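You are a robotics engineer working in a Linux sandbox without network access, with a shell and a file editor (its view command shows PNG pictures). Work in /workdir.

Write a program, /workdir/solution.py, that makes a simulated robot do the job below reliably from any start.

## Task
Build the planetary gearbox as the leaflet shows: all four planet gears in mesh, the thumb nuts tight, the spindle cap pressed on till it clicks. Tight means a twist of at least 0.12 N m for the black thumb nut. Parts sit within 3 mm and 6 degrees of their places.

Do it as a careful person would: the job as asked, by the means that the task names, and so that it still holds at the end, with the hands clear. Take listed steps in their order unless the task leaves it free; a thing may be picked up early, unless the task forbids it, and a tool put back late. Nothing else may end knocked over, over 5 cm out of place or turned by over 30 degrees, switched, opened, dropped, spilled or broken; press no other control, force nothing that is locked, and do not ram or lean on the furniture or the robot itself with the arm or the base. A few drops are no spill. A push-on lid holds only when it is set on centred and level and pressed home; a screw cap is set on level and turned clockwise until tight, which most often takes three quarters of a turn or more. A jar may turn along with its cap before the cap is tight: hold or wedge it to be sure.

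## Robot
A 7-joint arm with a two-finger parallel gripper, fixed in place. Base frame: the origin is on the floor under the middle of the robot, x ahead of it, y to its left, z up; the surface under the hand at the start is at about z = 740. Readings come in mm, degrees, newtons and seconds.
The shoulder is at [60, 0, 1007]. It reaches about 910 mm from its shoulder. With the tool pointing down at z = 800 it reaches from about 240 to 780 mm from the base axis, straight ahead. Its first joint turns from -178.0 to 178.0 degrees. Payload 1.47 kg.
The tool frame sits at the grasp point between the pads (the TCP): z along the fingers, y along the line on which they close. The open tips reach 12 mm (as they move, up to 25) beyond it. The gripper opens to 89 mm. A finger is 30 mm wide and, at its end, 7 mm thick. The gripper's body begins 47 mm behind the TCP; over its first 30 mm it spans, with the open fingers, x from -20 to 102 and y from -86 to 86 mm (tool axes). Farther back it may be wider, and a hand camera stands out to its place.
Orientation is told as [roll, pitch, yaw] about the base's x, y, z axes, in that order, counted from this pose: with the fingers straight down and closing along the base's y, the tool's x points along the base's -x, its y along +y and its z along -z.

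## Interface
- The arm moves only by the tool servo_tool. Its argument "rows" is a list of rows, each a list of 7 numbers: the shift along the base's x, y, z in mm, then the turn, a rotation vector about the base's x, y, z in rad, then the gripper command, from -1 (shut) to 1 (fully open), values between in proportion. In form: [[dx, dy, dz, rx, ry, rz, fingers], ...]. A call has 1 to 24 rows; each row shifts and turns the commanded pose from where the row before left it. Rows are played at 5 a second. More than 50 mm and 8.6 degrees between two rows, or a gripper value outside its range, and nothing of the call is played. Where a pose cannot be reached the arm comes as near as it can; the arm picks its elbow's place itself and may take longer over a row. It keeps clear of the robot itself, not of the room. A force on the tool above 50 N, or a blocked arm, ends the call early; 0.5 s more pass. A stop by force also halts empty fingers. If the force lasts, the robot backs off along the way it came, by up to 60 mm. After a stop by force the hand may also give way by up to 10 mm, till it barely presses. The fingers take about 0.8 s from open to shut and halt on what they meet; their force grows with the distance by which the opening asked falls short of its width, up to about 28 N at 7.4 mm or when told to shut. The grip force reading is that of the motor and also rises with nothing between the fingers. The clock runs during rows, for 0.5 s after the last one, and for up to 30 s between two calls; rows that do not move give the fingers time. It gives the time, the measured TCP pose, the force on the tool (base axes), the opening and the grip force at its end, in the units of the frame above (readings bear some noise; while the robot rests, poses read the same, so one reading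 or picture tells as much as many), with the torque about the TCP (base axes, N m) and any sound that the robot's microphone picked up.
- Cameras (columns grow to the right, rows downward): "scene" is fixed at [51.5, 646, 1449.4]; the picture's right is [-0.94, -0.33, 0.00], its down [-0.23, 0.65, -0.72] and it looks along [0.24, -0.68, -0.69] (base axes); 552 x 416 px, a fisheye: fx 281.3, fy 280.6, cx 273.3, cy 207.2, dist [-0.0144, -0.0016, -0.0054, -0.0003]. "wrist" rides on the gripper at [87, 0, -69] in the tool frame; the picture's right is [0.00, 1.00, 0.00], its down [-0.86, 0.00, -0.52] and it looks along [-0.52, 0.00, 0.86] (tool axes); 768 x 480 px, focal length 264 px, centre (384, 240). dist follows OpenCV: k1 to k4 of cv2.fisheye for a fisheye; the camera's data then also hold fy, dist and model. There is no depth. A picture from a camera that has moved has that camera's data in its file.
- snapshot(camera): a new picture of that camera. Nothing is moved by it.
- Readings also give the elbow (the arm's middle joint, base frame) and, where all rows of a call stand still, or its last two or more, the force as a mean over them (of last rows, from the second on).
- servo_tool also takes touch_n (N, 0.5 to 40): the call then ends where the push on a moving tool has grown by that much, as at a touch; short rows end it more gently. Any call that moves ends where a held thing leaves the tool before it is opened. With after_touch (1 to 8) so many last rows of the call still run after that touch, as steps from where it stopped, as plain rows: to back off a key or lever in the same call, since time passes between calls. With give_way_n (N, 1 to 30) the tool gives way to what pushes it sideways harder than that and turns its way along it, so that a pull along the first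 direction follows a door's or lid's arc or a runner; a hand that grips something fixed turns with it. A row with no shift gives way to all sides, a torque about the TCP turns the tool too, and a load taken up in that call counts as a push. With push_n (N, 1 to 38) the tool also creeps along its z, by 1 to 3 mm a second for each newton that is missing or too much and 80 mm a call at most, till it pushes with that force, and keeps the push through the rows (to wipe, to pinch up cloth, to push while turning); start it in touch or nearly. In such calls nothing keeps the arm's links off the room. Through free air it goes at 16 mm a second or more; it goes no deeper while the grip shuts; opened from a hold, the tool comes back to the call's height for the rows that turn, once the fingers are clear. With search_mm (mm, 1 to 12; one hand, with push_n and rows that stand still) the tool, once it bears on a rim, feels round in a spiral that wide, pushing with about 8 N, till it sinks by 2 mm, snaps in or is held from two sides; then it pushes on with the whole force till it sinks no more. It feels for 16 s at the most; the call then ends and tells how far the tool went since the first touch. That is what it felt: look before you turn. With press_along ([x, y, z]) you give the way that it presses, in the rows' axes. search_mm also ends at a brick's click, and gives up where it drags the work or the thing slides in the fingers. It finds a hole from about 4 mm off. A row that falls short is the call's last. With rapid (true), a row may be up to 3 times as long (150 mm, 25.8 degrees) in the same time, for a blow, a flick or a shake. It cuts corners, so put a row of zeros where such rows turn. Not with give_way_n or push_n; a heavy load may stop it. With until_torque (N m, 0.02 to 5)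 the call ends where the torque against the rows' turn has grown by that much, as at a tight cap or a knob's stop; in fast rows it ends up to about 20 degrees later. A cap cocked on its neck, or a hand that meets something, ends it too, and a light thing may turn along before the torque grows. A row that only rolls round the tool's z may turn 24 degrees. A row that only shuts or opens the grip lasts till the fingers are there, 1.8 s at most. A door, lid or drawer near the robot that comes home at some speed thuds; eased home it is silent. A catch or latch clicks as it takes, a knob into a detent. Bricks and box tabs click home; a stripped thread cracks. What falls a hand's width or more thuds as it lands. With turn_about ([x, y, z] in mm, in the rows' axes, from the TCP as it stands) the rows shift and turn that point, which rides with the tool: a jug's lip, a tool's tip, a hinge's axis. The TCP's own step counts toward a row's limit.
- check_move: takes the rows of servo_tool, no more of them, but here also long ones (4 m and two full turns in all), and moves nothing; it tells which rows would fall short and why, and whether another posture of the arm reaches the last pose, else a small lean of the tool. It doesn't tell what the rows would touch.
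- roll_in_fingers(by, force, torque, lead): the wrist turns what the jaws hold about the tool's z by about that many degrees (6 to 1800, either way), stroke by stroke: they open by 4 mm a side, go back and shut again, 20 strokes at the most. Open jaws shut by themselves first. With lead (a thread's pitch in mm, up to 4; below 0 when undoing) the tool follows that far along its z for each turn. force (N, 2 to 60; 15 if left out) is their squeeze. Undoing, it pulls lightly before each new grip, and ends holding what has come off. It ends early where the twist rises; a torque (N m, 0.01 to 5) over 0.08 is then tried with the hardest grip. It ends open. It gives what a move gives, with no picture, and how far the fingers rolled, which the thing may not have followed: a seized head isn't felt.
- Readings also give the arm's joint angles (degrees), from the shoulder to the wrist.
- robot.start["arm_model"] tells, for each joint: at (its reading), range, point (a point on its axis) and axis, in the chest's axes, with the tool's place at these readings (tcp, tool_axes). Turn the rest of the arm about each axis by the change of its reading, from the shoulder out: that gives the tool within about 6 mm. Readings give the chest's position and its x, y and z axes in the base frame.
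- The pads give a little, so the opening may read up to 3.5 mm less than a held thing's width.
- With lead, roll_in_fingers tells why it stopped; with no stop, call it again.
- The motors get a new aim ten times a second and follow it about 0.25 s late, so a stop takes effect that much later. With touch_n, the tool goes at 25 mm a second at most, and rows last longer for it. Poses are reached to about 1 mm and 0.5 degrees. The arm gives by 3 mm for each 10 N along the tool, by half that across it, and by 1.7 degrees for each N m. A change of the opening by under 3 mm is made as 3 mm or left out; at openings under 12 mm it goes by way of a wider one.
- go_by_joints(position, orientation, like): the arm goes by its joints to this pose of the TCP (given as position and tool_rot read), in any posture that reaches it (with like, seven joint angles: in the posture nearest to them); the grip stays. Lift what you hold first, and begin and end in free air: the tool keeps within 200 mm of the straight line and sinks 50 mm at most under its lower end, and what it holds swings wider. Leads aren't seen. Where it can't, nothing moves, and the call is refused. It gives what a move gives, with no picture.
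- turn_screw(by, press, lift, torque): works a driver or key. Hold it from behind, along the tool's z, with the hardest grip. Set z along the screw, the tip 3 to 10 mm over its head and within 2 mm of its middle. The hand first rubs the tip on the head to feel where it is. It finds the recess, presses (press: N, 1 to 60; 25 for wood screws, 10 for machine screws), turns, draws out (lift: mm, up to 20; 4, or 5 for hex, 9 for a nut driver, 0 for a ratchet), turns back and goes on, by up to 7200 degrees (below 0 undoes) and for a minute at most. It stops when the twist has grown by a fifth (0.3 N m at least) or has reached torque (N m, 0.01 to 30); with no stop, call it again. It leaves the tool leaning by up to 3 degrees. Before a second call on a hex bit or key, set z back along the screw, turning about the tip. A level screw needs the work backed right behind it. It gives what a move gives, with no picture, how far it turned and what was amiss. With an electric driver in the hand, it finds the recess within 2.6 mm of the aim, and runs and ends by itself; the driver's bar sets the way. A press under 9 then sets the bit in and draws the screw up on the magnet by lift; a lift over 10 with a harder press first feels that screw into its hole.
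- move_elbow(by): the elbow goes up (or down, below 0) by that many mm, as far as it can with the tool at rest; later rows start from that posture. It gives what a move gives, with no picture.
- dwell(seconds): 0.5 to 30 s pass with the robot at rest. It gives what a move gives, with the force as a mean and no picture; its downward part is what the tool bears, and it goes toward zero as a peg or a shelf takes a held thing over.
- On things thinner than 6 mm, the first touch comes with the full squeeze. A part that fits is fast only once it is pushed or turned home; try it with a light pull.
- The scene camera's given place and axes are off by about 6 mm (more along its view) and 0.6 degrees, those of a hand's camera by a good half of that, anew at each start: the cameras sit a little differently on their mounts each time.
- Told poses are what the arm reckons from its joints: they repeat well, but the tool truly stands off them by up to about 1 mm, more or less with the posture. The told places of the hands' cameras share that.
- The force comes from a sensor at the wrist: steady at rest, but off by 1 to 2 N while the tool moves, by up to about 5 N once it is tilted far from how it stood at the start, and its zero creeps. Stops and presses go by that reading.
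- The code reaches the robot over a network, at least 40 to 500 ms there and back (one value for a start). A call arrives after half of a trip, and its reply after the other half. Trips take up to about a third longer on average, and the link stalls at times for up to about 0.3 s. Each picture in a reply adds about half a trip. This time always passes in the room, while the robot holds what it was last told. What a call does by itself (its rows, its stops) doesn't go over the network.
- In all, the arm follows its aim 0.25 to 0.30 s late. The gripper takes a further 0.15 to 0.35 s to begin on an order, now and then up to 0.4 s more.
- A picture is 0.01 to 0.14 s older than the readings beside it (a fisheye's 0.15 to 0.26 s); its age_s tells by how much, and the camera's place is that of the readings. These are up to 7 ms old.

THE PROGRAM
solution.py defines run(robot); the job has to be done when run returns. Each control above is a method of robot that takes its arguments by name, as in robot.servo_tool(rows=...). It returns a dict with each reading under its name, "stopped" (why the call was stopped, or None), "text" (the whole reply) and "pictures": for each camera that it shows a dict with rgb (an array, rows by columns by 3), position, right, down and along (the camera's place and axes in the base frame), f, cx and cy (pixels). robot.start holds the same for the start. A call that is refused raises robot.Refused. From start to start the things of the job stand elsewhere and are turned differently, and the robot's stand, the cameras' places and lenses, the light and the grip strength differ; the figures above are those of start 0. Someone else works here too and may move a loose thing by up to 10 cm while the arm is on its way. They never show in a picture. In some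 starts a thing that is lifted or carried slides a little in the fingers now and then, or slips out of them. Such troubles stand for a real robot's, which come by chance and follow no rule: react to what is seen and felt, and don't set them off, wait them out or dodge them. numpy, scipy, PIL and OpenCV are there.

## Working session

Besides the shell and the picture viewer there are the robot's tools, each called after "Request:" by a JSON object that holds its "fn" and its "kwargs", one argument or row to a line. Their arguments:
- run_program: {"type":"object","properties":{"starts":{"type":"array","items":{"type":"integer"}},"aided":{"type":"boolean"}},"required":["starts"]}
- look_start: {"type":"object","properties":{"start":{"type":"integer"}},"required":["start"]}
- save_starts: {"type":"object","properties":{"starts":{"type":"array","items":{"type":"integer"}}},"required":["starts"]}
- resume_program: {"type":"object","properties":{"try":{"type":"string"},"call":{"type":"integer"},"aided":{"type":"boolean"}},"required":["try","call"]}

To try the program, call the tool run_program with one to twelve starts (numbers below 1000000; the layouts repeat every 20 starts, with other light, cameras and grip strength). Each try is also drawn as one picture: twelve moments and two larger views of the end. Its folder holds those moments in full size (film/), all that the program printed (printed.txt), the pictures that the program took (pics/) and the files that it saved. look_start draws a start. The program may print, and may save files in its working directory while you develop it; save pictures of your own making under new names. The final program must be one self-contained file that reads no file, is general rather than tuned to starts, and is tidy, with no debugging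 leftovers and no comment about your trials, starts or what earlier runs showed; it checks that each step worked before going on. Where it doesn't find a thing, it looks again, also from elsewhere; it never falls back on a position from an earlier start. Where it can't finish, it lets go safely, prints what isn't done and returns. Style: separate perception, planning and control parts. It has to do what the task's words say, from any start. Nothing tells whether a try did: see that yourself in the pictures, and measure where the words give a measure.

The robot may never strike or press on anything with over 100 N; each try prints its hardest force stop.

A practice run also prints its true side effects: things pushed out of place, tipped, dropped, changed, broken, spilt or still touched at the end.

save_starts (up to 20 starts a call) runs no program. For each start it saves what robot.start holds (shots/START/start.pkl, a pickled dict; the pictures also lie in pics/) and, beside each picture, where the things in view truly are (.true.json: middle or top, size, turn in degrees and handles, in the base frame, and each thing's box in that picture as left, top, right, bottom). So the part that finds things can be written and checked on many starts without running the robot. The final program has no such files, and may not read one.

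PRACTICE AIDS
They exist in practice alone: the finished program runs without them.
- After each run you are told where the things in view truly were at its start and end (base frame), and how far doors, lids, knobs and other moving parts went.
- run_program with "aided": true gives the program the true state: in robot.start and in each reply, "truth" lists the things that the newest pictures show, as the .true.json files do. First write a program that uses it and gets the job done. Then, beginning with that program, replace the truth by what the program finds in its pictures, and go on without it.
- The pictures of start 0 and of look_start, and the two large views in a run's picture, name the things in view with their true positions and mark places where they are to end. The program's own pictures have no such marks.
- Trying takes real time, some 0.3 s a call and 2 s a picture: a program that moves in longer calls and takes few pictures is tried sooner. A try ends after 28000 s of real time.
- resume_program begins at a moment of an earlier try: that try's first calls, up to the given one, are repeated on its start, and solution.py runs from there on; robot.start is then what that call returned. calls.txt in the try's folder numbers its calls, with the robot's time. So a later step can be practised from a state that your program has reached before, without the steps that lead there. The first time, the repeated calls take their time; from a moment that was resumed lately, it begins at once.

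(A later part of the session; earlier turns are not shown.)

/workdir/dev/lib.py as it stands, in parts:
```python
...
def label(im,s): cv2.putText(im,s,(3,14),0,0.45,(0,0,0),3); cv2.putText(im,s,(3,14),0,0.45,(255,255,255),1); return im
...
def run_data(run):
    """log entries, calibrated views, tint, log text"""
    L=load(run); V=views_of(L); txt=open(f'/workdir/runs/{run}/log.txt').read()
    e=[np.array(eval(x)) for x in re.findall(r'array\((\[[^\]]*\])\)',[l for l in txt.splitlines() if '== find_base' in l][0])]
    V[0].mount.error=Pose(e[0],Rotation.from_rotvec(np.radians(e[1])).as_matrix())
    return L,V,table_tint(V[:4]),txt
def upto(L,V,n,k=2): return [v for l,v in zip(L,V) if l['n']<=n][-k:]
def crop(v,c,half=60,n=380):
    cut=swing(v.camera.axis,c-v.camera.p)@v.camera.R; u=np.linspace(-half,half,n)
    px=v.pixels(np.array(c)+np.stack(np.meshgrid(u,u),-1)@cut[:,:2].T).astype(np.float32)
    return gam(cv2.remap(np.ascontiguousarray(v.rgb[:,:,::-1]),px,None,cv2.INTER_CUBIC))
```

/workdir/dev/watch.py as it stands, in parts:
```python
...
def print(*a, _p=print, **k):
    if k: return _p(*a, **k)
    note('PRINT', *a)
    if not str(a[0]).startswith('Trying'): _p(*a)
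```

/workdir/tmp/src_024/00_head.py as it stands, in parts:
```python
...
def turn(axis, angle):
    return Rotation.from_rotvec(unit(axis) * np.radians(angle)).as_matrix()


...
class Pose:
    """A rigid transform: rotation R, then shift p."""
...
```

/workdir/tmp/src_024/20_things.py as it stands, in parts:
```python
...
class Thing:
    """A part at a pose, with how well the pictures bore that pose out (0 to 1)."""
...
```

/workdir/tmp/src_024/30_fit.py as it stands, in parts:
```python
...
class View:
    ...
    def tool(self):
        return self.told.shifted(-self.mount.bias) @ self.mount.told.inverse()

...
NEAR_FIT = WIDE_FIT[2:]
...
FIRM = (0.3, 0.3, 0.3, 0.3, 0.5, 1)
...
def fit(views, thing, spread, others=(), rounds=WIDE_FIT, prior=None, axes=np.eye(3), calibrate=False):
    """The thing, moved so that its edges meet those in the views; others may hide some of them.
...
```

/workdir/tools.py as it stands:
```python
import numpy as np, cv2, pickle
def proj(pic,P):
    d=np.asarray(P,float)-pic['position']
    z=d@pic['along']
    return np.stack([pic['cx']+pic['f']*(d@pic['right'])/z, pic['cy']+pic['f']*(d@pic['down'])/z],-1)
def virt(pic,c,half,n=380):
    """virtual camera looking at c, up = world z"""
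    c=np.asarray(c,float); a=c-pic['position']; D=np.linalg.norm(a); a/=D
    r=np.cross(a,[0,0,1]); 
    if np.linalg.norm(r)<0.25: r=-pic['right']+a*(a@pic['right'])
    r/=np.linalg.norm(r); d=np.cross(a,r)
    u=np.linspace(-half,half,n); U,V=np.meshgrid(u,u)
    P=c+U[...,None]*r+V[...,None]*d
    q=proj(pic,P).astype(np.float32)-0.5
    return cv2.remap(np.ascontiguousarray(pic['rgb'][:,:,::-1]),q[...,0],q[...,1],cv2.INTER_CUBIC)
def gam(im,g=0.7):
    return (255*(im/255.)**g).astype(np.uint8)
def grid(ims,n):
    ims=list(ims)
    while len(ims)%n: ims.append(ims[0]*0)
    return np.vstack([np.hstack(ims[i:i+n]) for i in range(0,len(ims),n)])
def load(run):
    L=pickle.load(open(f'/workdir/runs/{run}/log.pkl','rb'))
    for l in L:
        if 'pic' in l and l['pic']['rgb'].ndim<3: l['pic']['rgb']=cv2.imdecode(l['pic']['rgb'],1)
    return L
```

View /workdir/tmp/a.png

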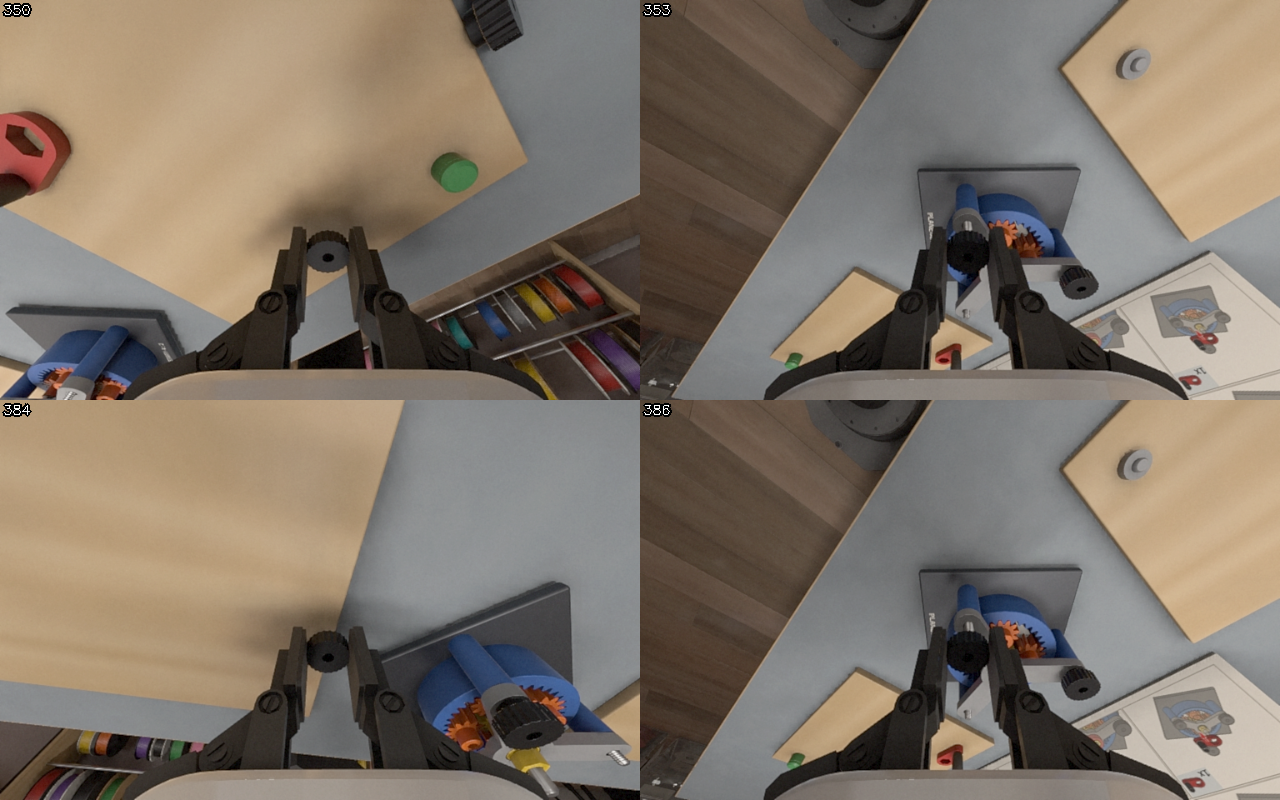

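```bash
cd /workdir && cat > tmp/t50.py <<'EOF'
exec(open('/workdir/dev/lib.py').read())
L,V,tint,txt=run_data('028_start155')
ims=[]
for n in (350,353,384,386,405,408,427,430):
    v=upto(L,V,n,1)[0]; c=v.tool([0,0,22]); im=crop(v,c,24,320); im=np.ascontiguousarray((255*(im/255.)**0.7).astype(np.uint8))
    t=Thing('nut',v.tool@Pose([0,0.1,29],turn([1,0,0],180))); f=fit([v],t,FIRM,(),NEAR_FIT,axes=v.tool.R)
    ims.append(label(im,f'{n} straight fit s{f.support:.2f}'))
cv2.imwrite('tmp/a.png',np.vstack([np.hstack(ims[0::2]),np.hstack(ims[1::2])]))
EOF
python tmp/t50.py
```

```text
(no output)
```

View /workdir/tmp/a.png

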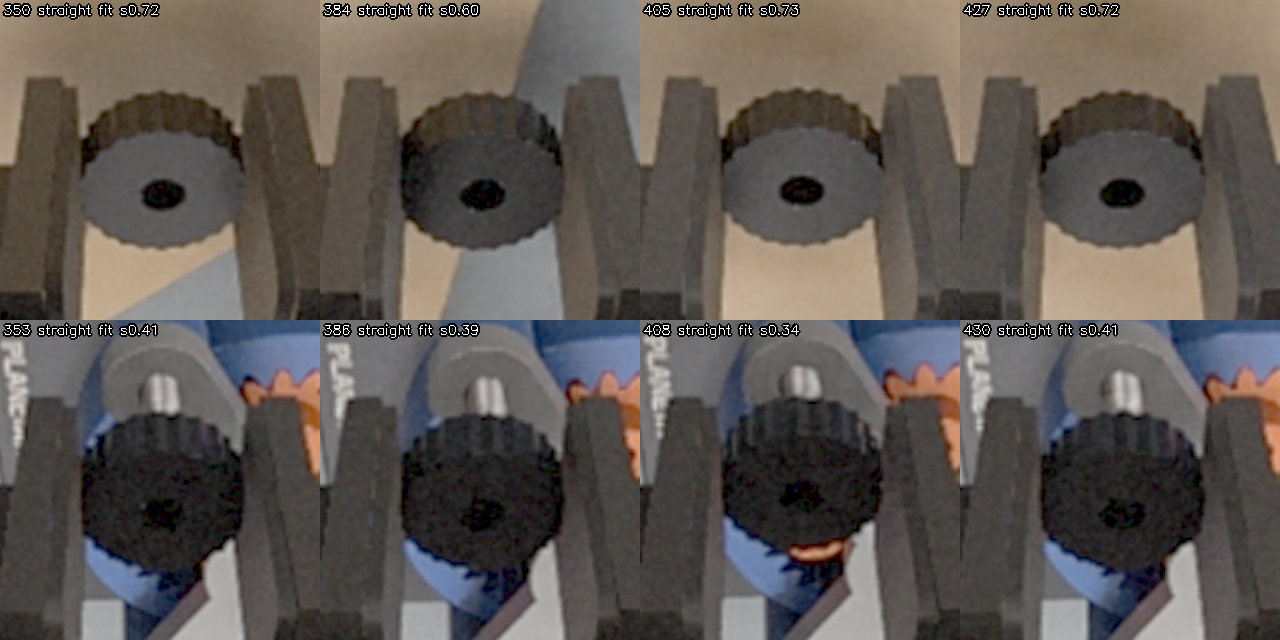

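```bash
cd /workdir && cat > tmp/t51.py <<'EOF'
import re,sys,glob,numpy as np,collections
S=collections.defaultdict(list)
for r in sorted(sum([glob.glob(f'runs/{x}_start*') for x in sys.argv[1:]],[])):
    t=open(r+'/log.txt').read()
    for l in t.splitlines():
        m=re.search(r'== choose \((\w+)',l)
        if m: kind=m[1]
        m=re.search(r'#(\d+)\] == check_held +-> (\w+) (p\[.*) s(\S+) cpu',l)
        if m:
            S[kind].append(float(m[4]))
            if m[2]=='False' or float(m[4])<0.42: print(r[5:8],r[-3:],m[1],kind,m[2],m[3],m[4])
for k,v in S.items(): print(k,len(v),np.percentile(v,[0,5,25,50]).round(2))
EOF
python tmp/t51.py 024 025 028; echo; grep -E "== (find|inspect|choose)|>> find" runs/028_start147/log.txt | cut -c1-130 | awk '{k=$4" "$5; c[k]++} END{for(i in c) if(c[i]>3) print c[i],i}'; grep -n "== inspect" runs/028_start147/log.txt | cut -c1-170 | head -30
```

```text
024 121 463 crank False p[-1.4  0.3 27.2] axis[ 0.8 -0.4] yaw-179.7 0.66
024 127 133 sun False p[-0.1  0.1 45.5] axis[-1.1 -0.2] yaw38.5 0.54
024 127 190 planet False p[ 0.3  0.1 40.7] axis[6.3 0. ] yaw33.6 0.56
024 127 579 crank False p[-1.   0.2 25. ] axis[3.5 0.1] yaw-173.4 0.64
024 127 671 crank False p[-1.1  0.2 25.4] axis[ 4.8 -0.4] yaw-173.9 0.62
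024 127 763 crank False p[-1.7  0.2 25.6] axis[ 3.2 -0.6] yaw-174.3 0.62
024 127 855 crank False p[-1.2  0.1 25.9] axis[ 2.1 -0.2] yaw-175.8 0.61
024 127 894 crank False p[-1.3  0.2 25. ] axis[ 7.1 -0. ] yaw-174.3 0.62
024 127 986 crank False p[-0.9  0.2 24.5] axis[ 5.8 -0.1] yaw-174.5 0.61
024 128 160 planet False p[-6.4 -0.1 40.9] axis[-1.8  0.1] yaw49.4 0.58
025 134 144 bearing False p[-0.6  0.1 26.8] axis[ 3.6 -0.3] yaw59.4 0.57
025 134 203 planet False p[-0.2  0.  41.7] axis[-3.5  0.3] yaw15.0 0.56
025 135 517 crank False p[ 0.9 -0.2 24.2] axis[-0.3  0.8] yaw3.6 0.59
025 140 228 bracket False p[37.  -0.2 28.5] axis[ 2.6 -0. ] yaw-89.9 0.78
025 143 241 planet True p[-0.1 -0.2 40.1] axis[-0.4  0.1] yaw14.2 0.39
025 143 405 nut False p[17.7 -0.  26.1] axis[-46.9   0.1] yaw-50.0 0.45
028 149 180 planet False p[-5.9  0.1 40.8] axis[-1.9 -0. ] yaw-114.2 0.61
028 149 233 bracket False p[29.9  0.  43.3] axis[26.7  2.7] yaw147.8 0.79
028 152 497 crank False p[-1.1  0.3 24.4] axis[ 0.1 -0. ] yaw-174.6 0.68
028 153 470 cap False p[ 0.5 -0.2 31.6] axis[-0.2 -0.2] yaw-15.0 0.57
028 154 261 planet False p[-0.4 -0.  41.5] axis[-4.7  0.6] yaw14.2 0.54
028 154 279 planet False p[-1.8  0.  43. ] axis[-3.6  0.6] yaw74.6 0.45
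028 154 296 planet False p[-2.   0.1 43.6] axis[-3.4  0.1] yaw75.9 0.46
028 155 202 planet False p[-0.6 -0.  41.5] axis[-2.   0.5] yaw3.9 0.61
028 155 353 nut False p[-6.5  0.1 27.8] axis[35.3  0.2] yaw0.6 0.46
028 155 386 nut False p[-3.7  0.2 27.5] axis[27.9 -0.2] yaw76.4 0.42
028 155 408 nut False p[-5.8  0.  30.8] axis[34.7  0.4] yaw66.1 0.47
028 155 430 nut False p[-2.6 -0.1 27.9] axis[25.1  0.1] yaw63.1 0.44
028 155 503 nut False p[-0.4  0.1 33. ] axis[ 0.1 -0. ] yaw76.0 0.48
028 155 505 nut False p[-5.6  0.1 31.2] axis[34.1  0. ] yaw78.7 0.46
bearing 72 [0.49 0.58 0.7  0.74]
carrier 70 [0.55 0.57 0.65 0.67]
ring 72 [0.68 0.72 0.74 0.76]
sun 75 [0.53 0.56 0.61 0.65]
planet 305 [0.39 0.48 0.55 0.58]
bracket 75 [0.61 0.62 0.68 0.71]
nut 227 [0.42 0.49 0.57 0.62]
crank 99 [0.5  0.54 0.6  0.63]
cap 68 [0.42 0.49 0.55 0.6 ]

4 find (planet)
16 find ->
5 choose (planet)
5 inspect (planet,
15:[21s #12] == inspect (base, [404.09 -98.  ], (0, 70)) -> <base p[401.03 -96.3  738.21] yaw84.2 tilt0.5 s0.74>  cpu2.9
34:[53s #26] == inspect (bracket, [ 474.9 -382. ], (0, 70)) -> <bracket p[ 475.34 -381.57  749.05] yaw30.2 tilt0.3 s0.75>  cpu0.7
41:[58s #30] == inspect (crank, [ 490.9 -268. ], (0, 70)) -> <crank p[ 491.78 -267.39  748.51] yaw121.4 tilt0.3 s0.74>  cpu1.4
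48:[65s #34] == inspect (cap, [ 390.9 -422. ], (0, 70)) -> <cap p[ 391.28 -421.77  749.39] yaw1.8 tilt0.1 s0.75>  cpu0.9
55:[71s #38] == inspect (nut, [ 412.9 -208. ], (0, 70)) -> <nut p[ 414.29 -209.08  748.24] yaw18.0 tilt0.0 s0.73>  cpu1.0
62:[77s #42] == inspect (nut, [ 322.9 -420. ], (0, 70)) -> <nut p[ 328.2  -420.02  746.58] yaw4.0 tilt51.0 s0.66>  cpu0.7
69:[82s #46] == inspect (nut, [ 360.9 -366. ], (0, 70)) -> <nut p[ 362.23 -364.74  748.18] yaw8.7 tilt0.1 s0.74>  cpu1.0
76:[88s #50] == inspect (carrier, [482.9  24. ], (0, 70)) -> <carrier p[482.76  27.23 747.77] yaw76.4 tilt15.3 s0.75>  cpu2.5
83:[96s #54] == inspect (ring, [516.9 270. ], (0, 70)) -> <ring p[515.41 268.51 747.02] yaw77.6 tilt6.3 s0.79>  cpu1.1
90:[102s #58] == inspect (sun, [322.9 104. ], (0, 70)) -> <sun p[320.3  103.63 749.06] yaw-7.0 tilt0.2 s0.74>  cpu3.1
97:[110s #62] == inspect (planet, [310.9 158. ], (0, 70)) -> <planet p[312.91 159.42 749.19] yaw3.5 tilt0.2 s0.74>  cpu1.8
104:[118s #66] == inspect (planet, [ 300.9 -224. ], (0, 70)) -> <planet p[ 307.83 -224.36  758.68] yaw42.4 tilt125.8 s0.71>  cpu1.5
111:[124s #70] == inspect (planet, [ 352.9 -276. ], (0, 70)) -> <planet p[ 354.78 -275.65  748.73] yaw1.2 tilt0.0 s0.72>  cpu1.7
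118:[133s #74] == inspect (planet, [346.9 278. ], (0, 70)) -> <planet p[346.95 274.11 746.97] yaw-5.9 tilt32.1 s0.70>  cpu1.5
125:[140s #78] == inspect (bearing, [340.9  50. ], (0, 70)) -> <bearing p[342.45  50.34 756.2 ] yaw5.6 tilt0.1 s0.77>  cpu1.0
316:[395s #199] == inspect (planet, [473.25 226.55], (0, 70)) -> <planet p[473.85 226.62 749.41] yaw-0.6 tilt0.1 s0.73>  cpu1.8
```

```bash
cd /workdir && grep -E "== (choose|put_on)" runs/028_start147/log.txt | awk '{printf "%s%s %s  ",$1,$2,($4=="choose"?$5:"done")}'; echo; awk '/== run_down|== tighten|== put_on/{print}' runs/028_start147/log.txt | tail -22 | cut -c1-60 | tr '\n' ';'; echo; grep -E "#(25[5-9]|26[0-1]|27[3-9]|29[2-7])\]" runs/028_start154/log.txt | grep -v servo_tool | grep -v snap | cut -c1-190; echo; awk '/choose \(cap/{f=1} f' runs/028_start148/log.txt | grep -E "touch_n|check" | sed 's/ q \[[^]]*\]//' | cut -c1-230
```

```text
[140s#78] (bearing)  [167s#92] done  [167s#92] (carrier)  [199s#106] done  [199s#106] (ring)  [229s#121] done  [229s#121] (sun)  [257s#135] done  [257s#135] (planet)  [282s#149] done  [282s#149] (planet)  [310s#163] done  [310s#163] (planet)  [345s#179] done  [345s#179] (planet)  [395s#199] (planet)  [426s#214] done  [426s#214] (bracket)  [452s#228] done  [452s#228] (nut)  [764s#429] done  [764s#429] (nut)  [1076s#631] done  [1076s#631] (nut)  [1422s#854] done  [1427s#858] (crank)  [1454s#875] done  [1454s#875] (cap)  [1490s#894] done  
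[761s #427] == tighten  -> 0.14  cpu0.1;[761s #427] == run_down  -> 0.14  cpu0.5;[764s #429] == put_on    cpu0.9;[876s #489] == tighten  -> 0.02  cpu0.1;[938s #525] == tighten  -> 0.11  cpu0.1;[972s #551] == tighten  -> 0.11  cpu0.1;[1005s #577] == tighten  -> 0.14  cpu0.1;[1040s #603] == tighten  -> 0.12  cpu0.1;[1073s #629] == tighten  -> 0.14  cpu0.1;[1073s #629] == run_down  -> 0.14  cpu0.6;[1076s #631] == put_on    cpu0.8;[1220s #696] == tighten  -> 0.13  cpu0.1;[1253s #722] == tighten  -> 0.13  cpu0.1;[1287s #748] == tighten  -> 0.12  cpu0.1;[1320s #774] == tighten  -> 0.13  cpu0.1;[1353s #800] == tighten  -> 0.12  cpu0.1;[1386s #826] == tighten  -> 0.15  cpu0.1;[1419s #852] == tighten  -> 0.15  cpu0.1;[1419s #852] == run_down  -> 0.15  cpu0.7;[1422s #854] == put_on    cpu1.0;[1454s #875] == put_on    cpu0.5;[1490s #894] == put_on    cpu0.2;
[426s #259] == check_held  -> True p[-0.3  0.1 40. ] axis[-0.2  0.4] yaw14.3 s0.53 cpu0.1
[432s #261] == check_held  -> False p[-0.4 -0.  41.5] axis[-4.7  0.6] yaw14.2 s0.54 cpu0.0
[432s #261] == check_built  -> True [('base', [400.8, 273.1], -35.4, 0.7), ('carrier', [400.4, 273.2], -1.1, 0.74), ('sun', [400.7, 273.3], -0.2, 0.67)] cpu0.1
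[432s #261] !! SETBACK the planet could not be lined up with its place
[432s #261] PRINT Trying again: the planet could not be lined up with its place.
[454s #274] == seen planet [-0.2 -0.2 -0.1] [-0.  -0.1 -0.4] s0.60
[460s #279] == check_held  -> False p[-1.8  0.  43. ] axis[-3.6  0.6] yaw74.6 s0.45 cpu0.3
[460s #279] >> set_down ()
[484s #296] == check_held  -> False p[-2.   0.1 43.6] axis[-3.4  0.1] yaw75.9 s0.46 cpu0.3
[484s #296] >> set_down ()

[947s #480]    servo_tool {'touch_n': 5, 'n': 6, 'd': [-0.0, 0.0, -25.0]} -> [347.9, -380.1, 778.8] [0.1, 0.0, 124.6] F [0.1, -0.1, 0.5] T [0.0, 0.03, -0.02] w 26.4 0.0   
[950s #483] == check_held  -> True p[ 0.2 -0.  29.5] axis[0.3 0. ] yaw-60.0 s0.61 cpu0.0
[958s #486] == check_held  -> True p[ 0.2 -0.  29.4] axis[0.2 0. ] yaw-60.0 s0.51 cpu0.0
[958s #486] == check_built  -> True [('base', [441.5, -39.6], 84.6, 0.76), ('carrier', [441.5, -39.3], -2.6, 0.62), ('sun', [441.5, -39.3], -4.4, 0.48)] cpu0.0
[962s #488]    servo_tool {'touch_n': 6, 'n': 8, 'd': [0.0, -0.0, -18.0]} -> [441.5, -40.5, 843.3] [-0.2, 0.1, 99.6] F [-0.7, -1.8, -0.2] T [-0.05, 0.09, 0.0] w 18.0 28.8 {'stopped in row 5': "the force on the tool changed by as m
[970s #492]    servo_tool {'touch_n': 15, 'n': 13, 'd': [0.0, -0.0, -23.5]} -> [442.8, -38.5, 845.4] [0.1, 0.2, 99.6] F [-3.9, 0.5, 14.1] T [-0.03, 0.12, -0.01] w 0.0 22.4 {'heard': 'snap'}  
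```

```bash
cd /workdir && cat > tmp/t52.py <<'EOF'
import re,sys,glob,numpy as np
def traces(r):
    rows=[]; out=[]
    for l in open(r+'/log.txt'):
        m=re.search(r"servo_tool \{(.*?)\} -> \[([^\]]*)\] \[([^\]]*)\] F \[([^\]]*)\] T \[([^\]]*)\] w (\S+) (\S+)",l)
        if m: rows.append([float(m[5].split(',')[2]),float(m[6]),float(m[7]),float(m[2].split(',')[2]),float(m[4].split(',')[2])])
        if '== tighten' in l: out.append(np.array(rows[-18:]))
    return out
if __name__=='__main__':
  for r in sorted(sum([glob.glob(f'runs/{x}_start*') for x in sys.argv[1:]],[])):
    T=traces(r)
    if T: print(r[-3:],'grip',round(np.mean([t[1:-1,2].mean() for t in T]),1),'plateau',[round(float(np.median(t[9:-1,0])-t[-1,0]),2) for t in T][:9], end=' | ' if int(r[-3:])%2==0 else '\n')
  print()
  for t in traces('runs/028_start147')[-8:]: print(np.round(t[:,0]*100).astype(int),t[5,1:])
  for t in traces('runs/025_start132')[-2:]: print(np.round(t[:,0]*100).astype(int),t[5,1:])
EOF
python tmp/t52.py 024 025 028; cat dev/exp6.py | head -50; ls runs | grep 016
```

```text
120 grip 27.8 plateau [0.14, 0.16, 0.13] | 121 grip 26.9 plateau [0.14, 0.15, 0.02, 0.13]
122 grip 22.9 plateau [0.02, 0.15, 0.14, 0.16] | 123 grip 28.0 plateau [0.14, 0.15, 0.17]
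124 grip 27.9 plateau [0.12, 0.13, 0.1, 0.13] | 125 grip 28.0 plateau [0.16, 0.15, 0.15]
126 grip 23.9 plateau [0.14, 0.13, 0.1] | 127 grip 27.8 plateau [0.11, 0.14, 0.13]
128 grip 27.9 plateau [0.13, 0.16, 0.16] | 130 grip 27.9 plateau [0.15, 0.13, 0.12] | 132 grip 27.9 plateau [0.19, 0.18, 0.15] | 133 grip 28.0 plateau [0.17, 0.17, 0.15]
134 grip 21.9 plateau [0.12, 0.12, 0.12] | 135 grip 27.9 plateau [0.14, 0.17, 0.11]
136 grip 27.9 plateau [0.02, 0.18, 0.18, 0.14] | 137 grip 27.9 plateau [0.16, 0.01, 0.15, 0.17]
138 grip 27.8 plateau [0.18, 0.16, 0.14] | 139 grip 27.9 plateau [0.17, 0.18, 0.17]
140 grip 27.9 plateau [0.15, 0.14, 0.14] | 141 grip 25.9 plateau [0.11, 0.14, 0.14]
142 grip 27.9 plateau [0.15, 0.13, 0.14, 0.12] | 143 grip 27.9 plateau [0.11, 0.11, 0.12]
144 grip 27.9 plateau [0.16, 0.15, 0.14] | 145 grip 26.9 plateau [0.16, 0.13, 0.14]
146 grip 27.9 plateau [0.18, 0.16, 0.17] | 147 grip 19.9 plateau [0.11, 0.09, 0.1, 0.1, 0.09, 0.11, 0.01, 0.08, 0.07]
148 grip 27.9 plateau [0.2, 0.18, 0.18] | 149 grip 28.0 plateau [0.18, 0.17, 0.17]
150 grip 23.0 plateau [0.13, 0.13, 0.11] | 151 grip 27.9 plateau [0.14, 0.14, 0.14]
152 grip 27.9 plateau [0.12, 0.12, 0.12] | 153 grip 27.9 plateau [0.17, 0.17, 0.18]
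154 grip 28.0 plateau [0.17, 0.19, 0.18] | 155 grip 27.8 plateau [0.16]

[ 4 13 18 15 14 14 12 10  9 10 10 10 16 10 13 18 12  4] [ 2.440e+01  2.020e+01  8.294e+02 -1.000e-01]
[ 0  6  5  8 10 11  7 10 14 12 13 12  9 10 15  7 10  2] [ 2.440e+01  2.000e+01  8.294e+02 -1.000e-01]
[ 9 15 13 10  9 12  8  9 13 13 14 14  9 10  9  7 11  2] [ 2.440e+01  2.000e+01  8.296e+02 -3.000e-01]
[ 2 12 14 11  9 10  9  9  9 12  9 13 14  7 11 10  6  2] [ 2.440e+01  1.990e+01  8.299e+02 -1.000e-01]
[ 1 12 15 12  9 10  7  8 11 10 10 11 10 11 10 10 11  2] [ 24.4  19.9 829.9   0. ]
[-2 14 11 14 13  7 13 10  9 13 13 10 13 14  7  9 10  2] [ 24.4  19.8 829.9   0. ]
[ 0 16 12 10 13  6 10 12  7 10 13 10 12 14  9  7 13  1] [2.440e+01 1.980e+01 8.299e+02 2.000e-01]
[ 4  9 13 14 17 13 10  9  9 12 10 14 12 15 11  7  8  2] [2.440e+01 2.000e+01 8.291e+02 2.000e-01]
[ 1  4  8 14 13 15 24 15 18 13 18 19 19 22 22 22 18  1] [2.440e+01 2.830e+01 8.293e+02 6.000e-01]
[ 5  6  4  6 16 12 22 17 12 14 20 25 16 14 24 18 17  2] [2.440e+01 2.780e+01 8.291e+02 6.000e-01]
# ---- dev: nut torque experiment ----
_take_stock = Builder.take_stock
def _ts(s): _take_stock(s); s.steps = ["ring", "bracket", "nut", "nut", "nut", "cap"]
Builder.take_stock = _ts
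def _true(s, seat):
    T = s.arm.robot.truth or []
    n = [t for t in T if t['name'] == 'black thumb nut' and np.linalg.norm(np.array(t['centre'][:2]) - seat.p[:2]) < 12]
    b = [t for t in T if t['name'] == 'gearbox base']
    return f"nut {n[0]['yaw'] if n else None} base {b[0]['yaw'] if b else None} {b[0]['centre'][:2] if b else None}"
def _steps(s, seat, width, press, count, step, height):
    arm = s.arm
    arm.open_to(width + 9)
    arm.roll(s.linkage.attitude(arm.pose)[1] - s.STROKE, 23.5)
    arm.follow([s.linkage.posed(seat.p + (height + tip_depth(width)) * UP, s.STROKE)])
    arm.look(); arm.play([arm.STILL] * 3)
    note('EXP zero', arm.reading['torque'], _true(s, seat), 'press', press, 'height', height)
    arm.close_on(width)
    if press: arm.follow([arm.pose.shifted(-press * UP)], 1.5)
    for k in range(count):
        arm.play([np.r_[0, 0, 0, 0, 0, -np.radians(step / 2)]] * 2)
        note('EXP', (k + 1) * step, 'Tz', arm.reading['torque'][2], 'F', arm.reading['ft_force'], 'z', arm.reading['position'][2], 'w', arm.opening, _true(s, seat))
    arm.open_to(width + 9)
    note('EXP open', arm.reading['torque'], _true(s, seat))
def _run_down(s, seat, width):
    arm, sweep = s.arm, 2 * s.STROKE
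    grip_height = 8.5 + tip_depth(width); which = len(s.bench.fitted('nut'))
    for stroke in range(1, 10):
        left = max(5.5 - stroke * sweep / 360, 0)
        arm.roll(s.linkage.attitude(arm.pose)[1] - s.STROKE, 23.5)
        arm.follow([s.linkage.posed(seat.p + (left + grip_height) * UP, s.STROKE)])
        arm.close_on(width)
        done = not arm.roll(sweep, 23.5 if left > 1.5 else 12.1, sweep / 360, until_torque=0.06) and stroke >= 6
        note('EXP stroke', stroke, s.STROKE - s.linkage.attitude(arm.pose)[1], arm.stop[:30])
        arm.open_to(width + 9)
        if done: break
    if which == 2:
        arm.roll(s.linkage.attitude(arm.pose)[1] - 60, 23.5)
        arm.follow([s.linkage.posed(seat.p + grip_height * UP, 60)])
        arm.look(); note('EXP before roll', _true(s, seat))
        arm.call('roll_in_fingers', by=180, force=40, torque=0.18, lead=1)
        note('EXP rolled', arm.reading['text'][:400].replace('\n', ' | '), _true(s, seat))
    _steps(s, seat, width, 2 if which == 1 else 0, 18, 5, 8.5)
    _steps(s, seat, width, 0, 8, 5, 5.5)
Builder.run_down = _run_down
016_start57
016_start60
016_start63
016_start64
```

```bash
cd /workdir && ls && wc -l src/*.py && cat src/70_scout.py
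```

```text
build.py
dev
pics
runs
shots
solution.py
src
start0
tmp
tools.py
   113 src/00_head.py
   182 src/10_solids.py
    40 src/15_parts.py
    78 src/20_things.py
   161 src/30_fit.py
   188 src/40_detect.py
   167 src/45_locate.py
   487 src/50_plan.py
   165 src/60_arm.py
   189 src/70_scout.py
   407 src/80_job.py
  2177 total


# =============================================================================
# The job: looking round
# =============================================================================

class Scout:
    """Takes the camera to where it is needed and keeps what is known of the bench up to date."""

    SURE, LIKELY = 0.6, 0.46  # supports of a fit
    PLAINEST_FIRST = ("bracket", "crank", "cap", "nut", "carrier", "ring", "sun", "planet", "bearing")
    SIDES = ((0, 70), (-70, 110))  # where the camera stands on the first and the second visit to a spot
    SLIDE = (1.3, 1.3, 2.2, 3.5, 3.5, 3.5)  # a held part that seems to have moved less than this has not slid

    def __init__(self, arm, planner, bench):
        self.arm, self.planner, self.bench = arm, planner, bench
        self.overviews, self.overview, self.tint = [], None, None

    def survey(self):
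        """Finds the boards and the leaflet from high up."""
        for bearings, lean in (((60, 20, -20, -60), 12), ((-40, 0, 40, 80), 32)):
            for bearing in bearings:
                self.arm.swing_to(self.planner.lookout(bearing, lean))
                self.overviews.append(self.arm.look())
            self.draw_overview()
            if len(self.bench.boards) >= 2:
                return
        if not self.bench.boards:
            raise Defeat("the boards with the parts were not found")

    def draw_overview(self):
        self.tint = table_tint(self.overviews)
        chart = Chart(self.overviews, (-200, -900), (1150, 1000), 4.0, self.tint)
        self.bench.boards = chart.boards()
        if self.bench.boards:
            self.bench.leaflet = chart.leaflet(self.bench.boards)
            area = self.bench.area
            self.overview = Chart(self.overviews, area.min(0) - 130, area.max(0) + 130, 2.0, self.tint)
            self.bench.boards = max(self.overview.boards(), self.bench.boards, key=len)

    def look_from(self, tool):
        self.arm.travel(tool, None if self.arm.held else FULL_OPENING)
        return self.arm.look()

    def close_up(self, spot, side=0.0, height=110.0):
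        """Two views of a spot, far enough apart to tell depths."""
        poses = [self.planner.viewpoint(spot, height, side, aside) for aside in (55, -55)]
        return [self.look_from(pose) for pose in sorted(poses, key=lambda pose: self.arm.pose.gap_to(pose)[0])]

    def neighbours(self, spot, skip=None):
        return [thing for thing in self.bench.things
                if thing is not skip and np.linalg.norm(thing.middle[:2] - spot[:2]) < thing.shape.radius + 90]

    def is_new(self, found, site):
        """Whether a fit is neither a known part over again nor a picture on the leaflet."""
        known = any(np.linalg.norm(found.middle - thing.middle) < 9 and abs(found.shape.radius - thing.shape.radius) < 7
                    for thing in site.others)
        return not known and (self.bench.leaflet is None or outside(self.bench.leaflet, found.middle[None])[0] > 5)

    def inspect(self, kind, spot, sides=SIDES[0]):
        """The part of this kind at a spot, or None; where the views leave doubt, it looks from another side too."""
        best = None
        for side in sides:
            site = Site(spot, self.neighbours(spot), self.bench.ground)
            found = locate(self.close_up(spot, side), kind, site, self.tint)
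            if found is None or not self.is_new(found, site):
                break
            best = found if best is None or found.support > best.support else best
            if not 0.36 < found.support < self.SURE:
                break
            spot = found.middle
        return best if best and best.support > self.LIKELY else None

    def charts(self, near):
        """Charts to seek a part in: the overview, unless it has moved since, then new ones from ever farther off."""
        if near is None:
            yield self.overview
            near = self.bench.loose[-1].middle if self.bench.loose else np.mean(self.bench.boards, (0, 1))
        for spot in self.planner.search_spots(near):
            view = self.look_from(self.planner.viewpoint(spot, 190))
            yield Chart([view], spot - 170, spot + 170, 1.5, self.tint)

    def find(self, kind, near=None, enough=SURE):
        """A part of this kind that is not yet known; `near` is where it was lost, `enough` a support to settle for."""
        checked, doubtful = [], []
        for count, chart in enumerate(self.charts(near)):
            distance = np.linalg.norm(chart.grid - self.planner.linkage.shoulder[:2], axis=2)
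            allowed = (distance > 200) & (distance < 850) & (outside(self.bench.area, chart.grid) < 200)
            if self.bench.leaflet is not None:
                allowed &= chart.beside([self.bench.leaflet]) > 10
            if near is None and self.bench.built:
                allowed &= chart.beside([self.bench.base.pose(self.bench.base.shape.corners[:4])[:, :2]]) > 2
            for spot in chart.sightings(kind, self.bench.things, allowed)[:2]:
                visits = sum(np.linalg.norm(spot - other) < 12 for other in checked)
                if visits < len(self.SIDES):
                    checked.append(spot)
                    found = self.inspect(kind, spot, self.SIDES[visits])
                    if found and found.support > enough:
                        return found
                    doubtful += [found] if found else []
            if doubtful and count >= 8:
                break
        if doubtful:
            return best_of(doubtful)
        raise Defeat(f"a {kind} is nowhere to be seen")

    def find_base(self):
        """Finds the base, and from several views of it how the camera really sits on the hand."""
        base = self.find("base")
        self.bench.built = [base]
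        above = base.pose([0, 0, 120])
        turned = [self.planner.linkage.posed(above, side) @ Pose([-20, 0, 0]) for side in (-100, 0, 100)]
        views = self.close_up(base.middle) + [self.look_from(pose) for pose in turned]
        base = base.at(Pose.level([*base.pose.p[:2], TABLE_Z], base.pose.yaw))
        for rounds in (LOOSE_FIT, WIDE_FIT, NEAR_FIT):
            level = Pose.level([*base.pose.p[:2], TABLE_Z], base.pose.yaw)
            base = fit(views, base, STANDING, rounds=rounds, prior=level, calibrate=True)
        base = flattened(best_turned(views, base, STANDING, ()), TABLE_Z)
        if min(fit([view], base, FIRM, (), NEAR_FIT).support for view in views) < 0.38:
            self.arm.mount.error, self.bench.built = Pose(), []
            raise Setback("the views of the base do not agree")
        self.bench.built = [base]
        self.draw_overview()

    def take_stock(self, kinds):
        """Finds the loose parts."""
        for kind in sorted(kinds, key=self.PLAINEST_FIRST.index):
            self.bench.loose.append(self.find(kind))
        self.bench.pedestals = [thing for thing in self.bench.loose if thing.kind == "bearing"]

    def refit(self, view, thing, spread, others, axes=np.eye(3)):
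        """A thing fitted close to where it should be, or farther off if that fits clearly better."""
        near = fit([view], thing, spread, others, NEAR_FIT, axes=axes)
        if near.support > 0.62:
            return near
        wide = fit([view], thing, np.multiply(spread, np.where(np.array(spread) < 1, 1, 2.5)), others, axes=axes)
        return wide if wide.support > near.support + 0.03 else near

    def check_held(self, view):
        """Measures how the part sits between the fingers; tells whether it is still as it was taken."""
        arm, tool, others = self.arm, view.tool, self.neighbours(view.tool.p)
        taken = arm.held.at(tool @ arm.taken)
        found = self.refit(view, taken, IN_HAND, others, tool.R)
        if found.support < self.LIKELY:
            slid = [taken.at(tool @ arm.taken.turned(turn([0, 1, 0], lean), 20 * UP).shifted(sag * UP))
                    for lean in (-20, 0, 20) for sag in (0, 5)]
            found = best_of([found] + [self.refit(view, start, IN_HAND, others, tool.R) for start in slid])
        change = arm.taken.step_to(tool.inverse() @ found.pose)
        firm = found.support < 0.38 or np.all(np.abs(np.r_[change[:3], np.degrees(change[3:])]) < self.SLIDE)
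        if firm:
            found = fit([view], taken, FIRM, others, NEAR_FIT, axes=tool.R)
        arm.held = found.at(tool.inverse() @ found.pose)
        arm.taken = arm.taken if firm else arm.held.pose
        return firm

    def check_built(self, view):
        """Measures where the base stands and how the gears are turned; tells whether the base was in the view."""
        held = [self.arm.held.at(view.tool @ self.arm.held.pose)] if self.arm.held else []
        base = self.refit(view, self.bench.base, SETTLED, self.bench.built[1:] + held)
        if base.support < self.LIKELY:
            return False
        self.bench.move_base(flattened(base, TABLE_Z))
        for index, thing in enumerate(self.bench.built):
            if thing.kind in ("carrier", "sun") and not self.bench.fitted("crank"):
                found = self.refit(view, thing, TURNING, [t for t in self.bench.built if t is not thing] + held)
                if found.support > 0.42:
                    self.bench.built[index] = flattened(found, thing.pose.p[2])
        return True

    def check_hexagon(self):
        """Measures how the sun's hexagon is turned; it has half as many sides as the sun has teeth."""
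        views = self.close_up(self.bench.base.middle)
        if not self.check_built(views[-1]):
            self.find_base_again()
        sun = self.bench.fitted("sun")[0]
        others = [thing for thing in self.bench.built if thing is not sun]
        found = best_turned(views, Thing("hexagon", sun.pose), TURNING, others)
        if found.support > self.LIKELY:
            self.bench.built[self.bench.built.index(sun)] = sun.at(Pose.level(sun.pose.p, found.pose.yaw))

    def find_base_again(self):
        """Finds the base after it has been moved, keeping well above it meanwhile."""
        self.bench.caution = max(self.bench.caution, 60)
        built, self.bench.built = self.bench.built, []
        try:
            base = self.find("base", built[0].middle, self.LIKELY)
        finally:
            self.bench.built = built
        self.bench.move_base(flattened(base, TABLE_Z))
```

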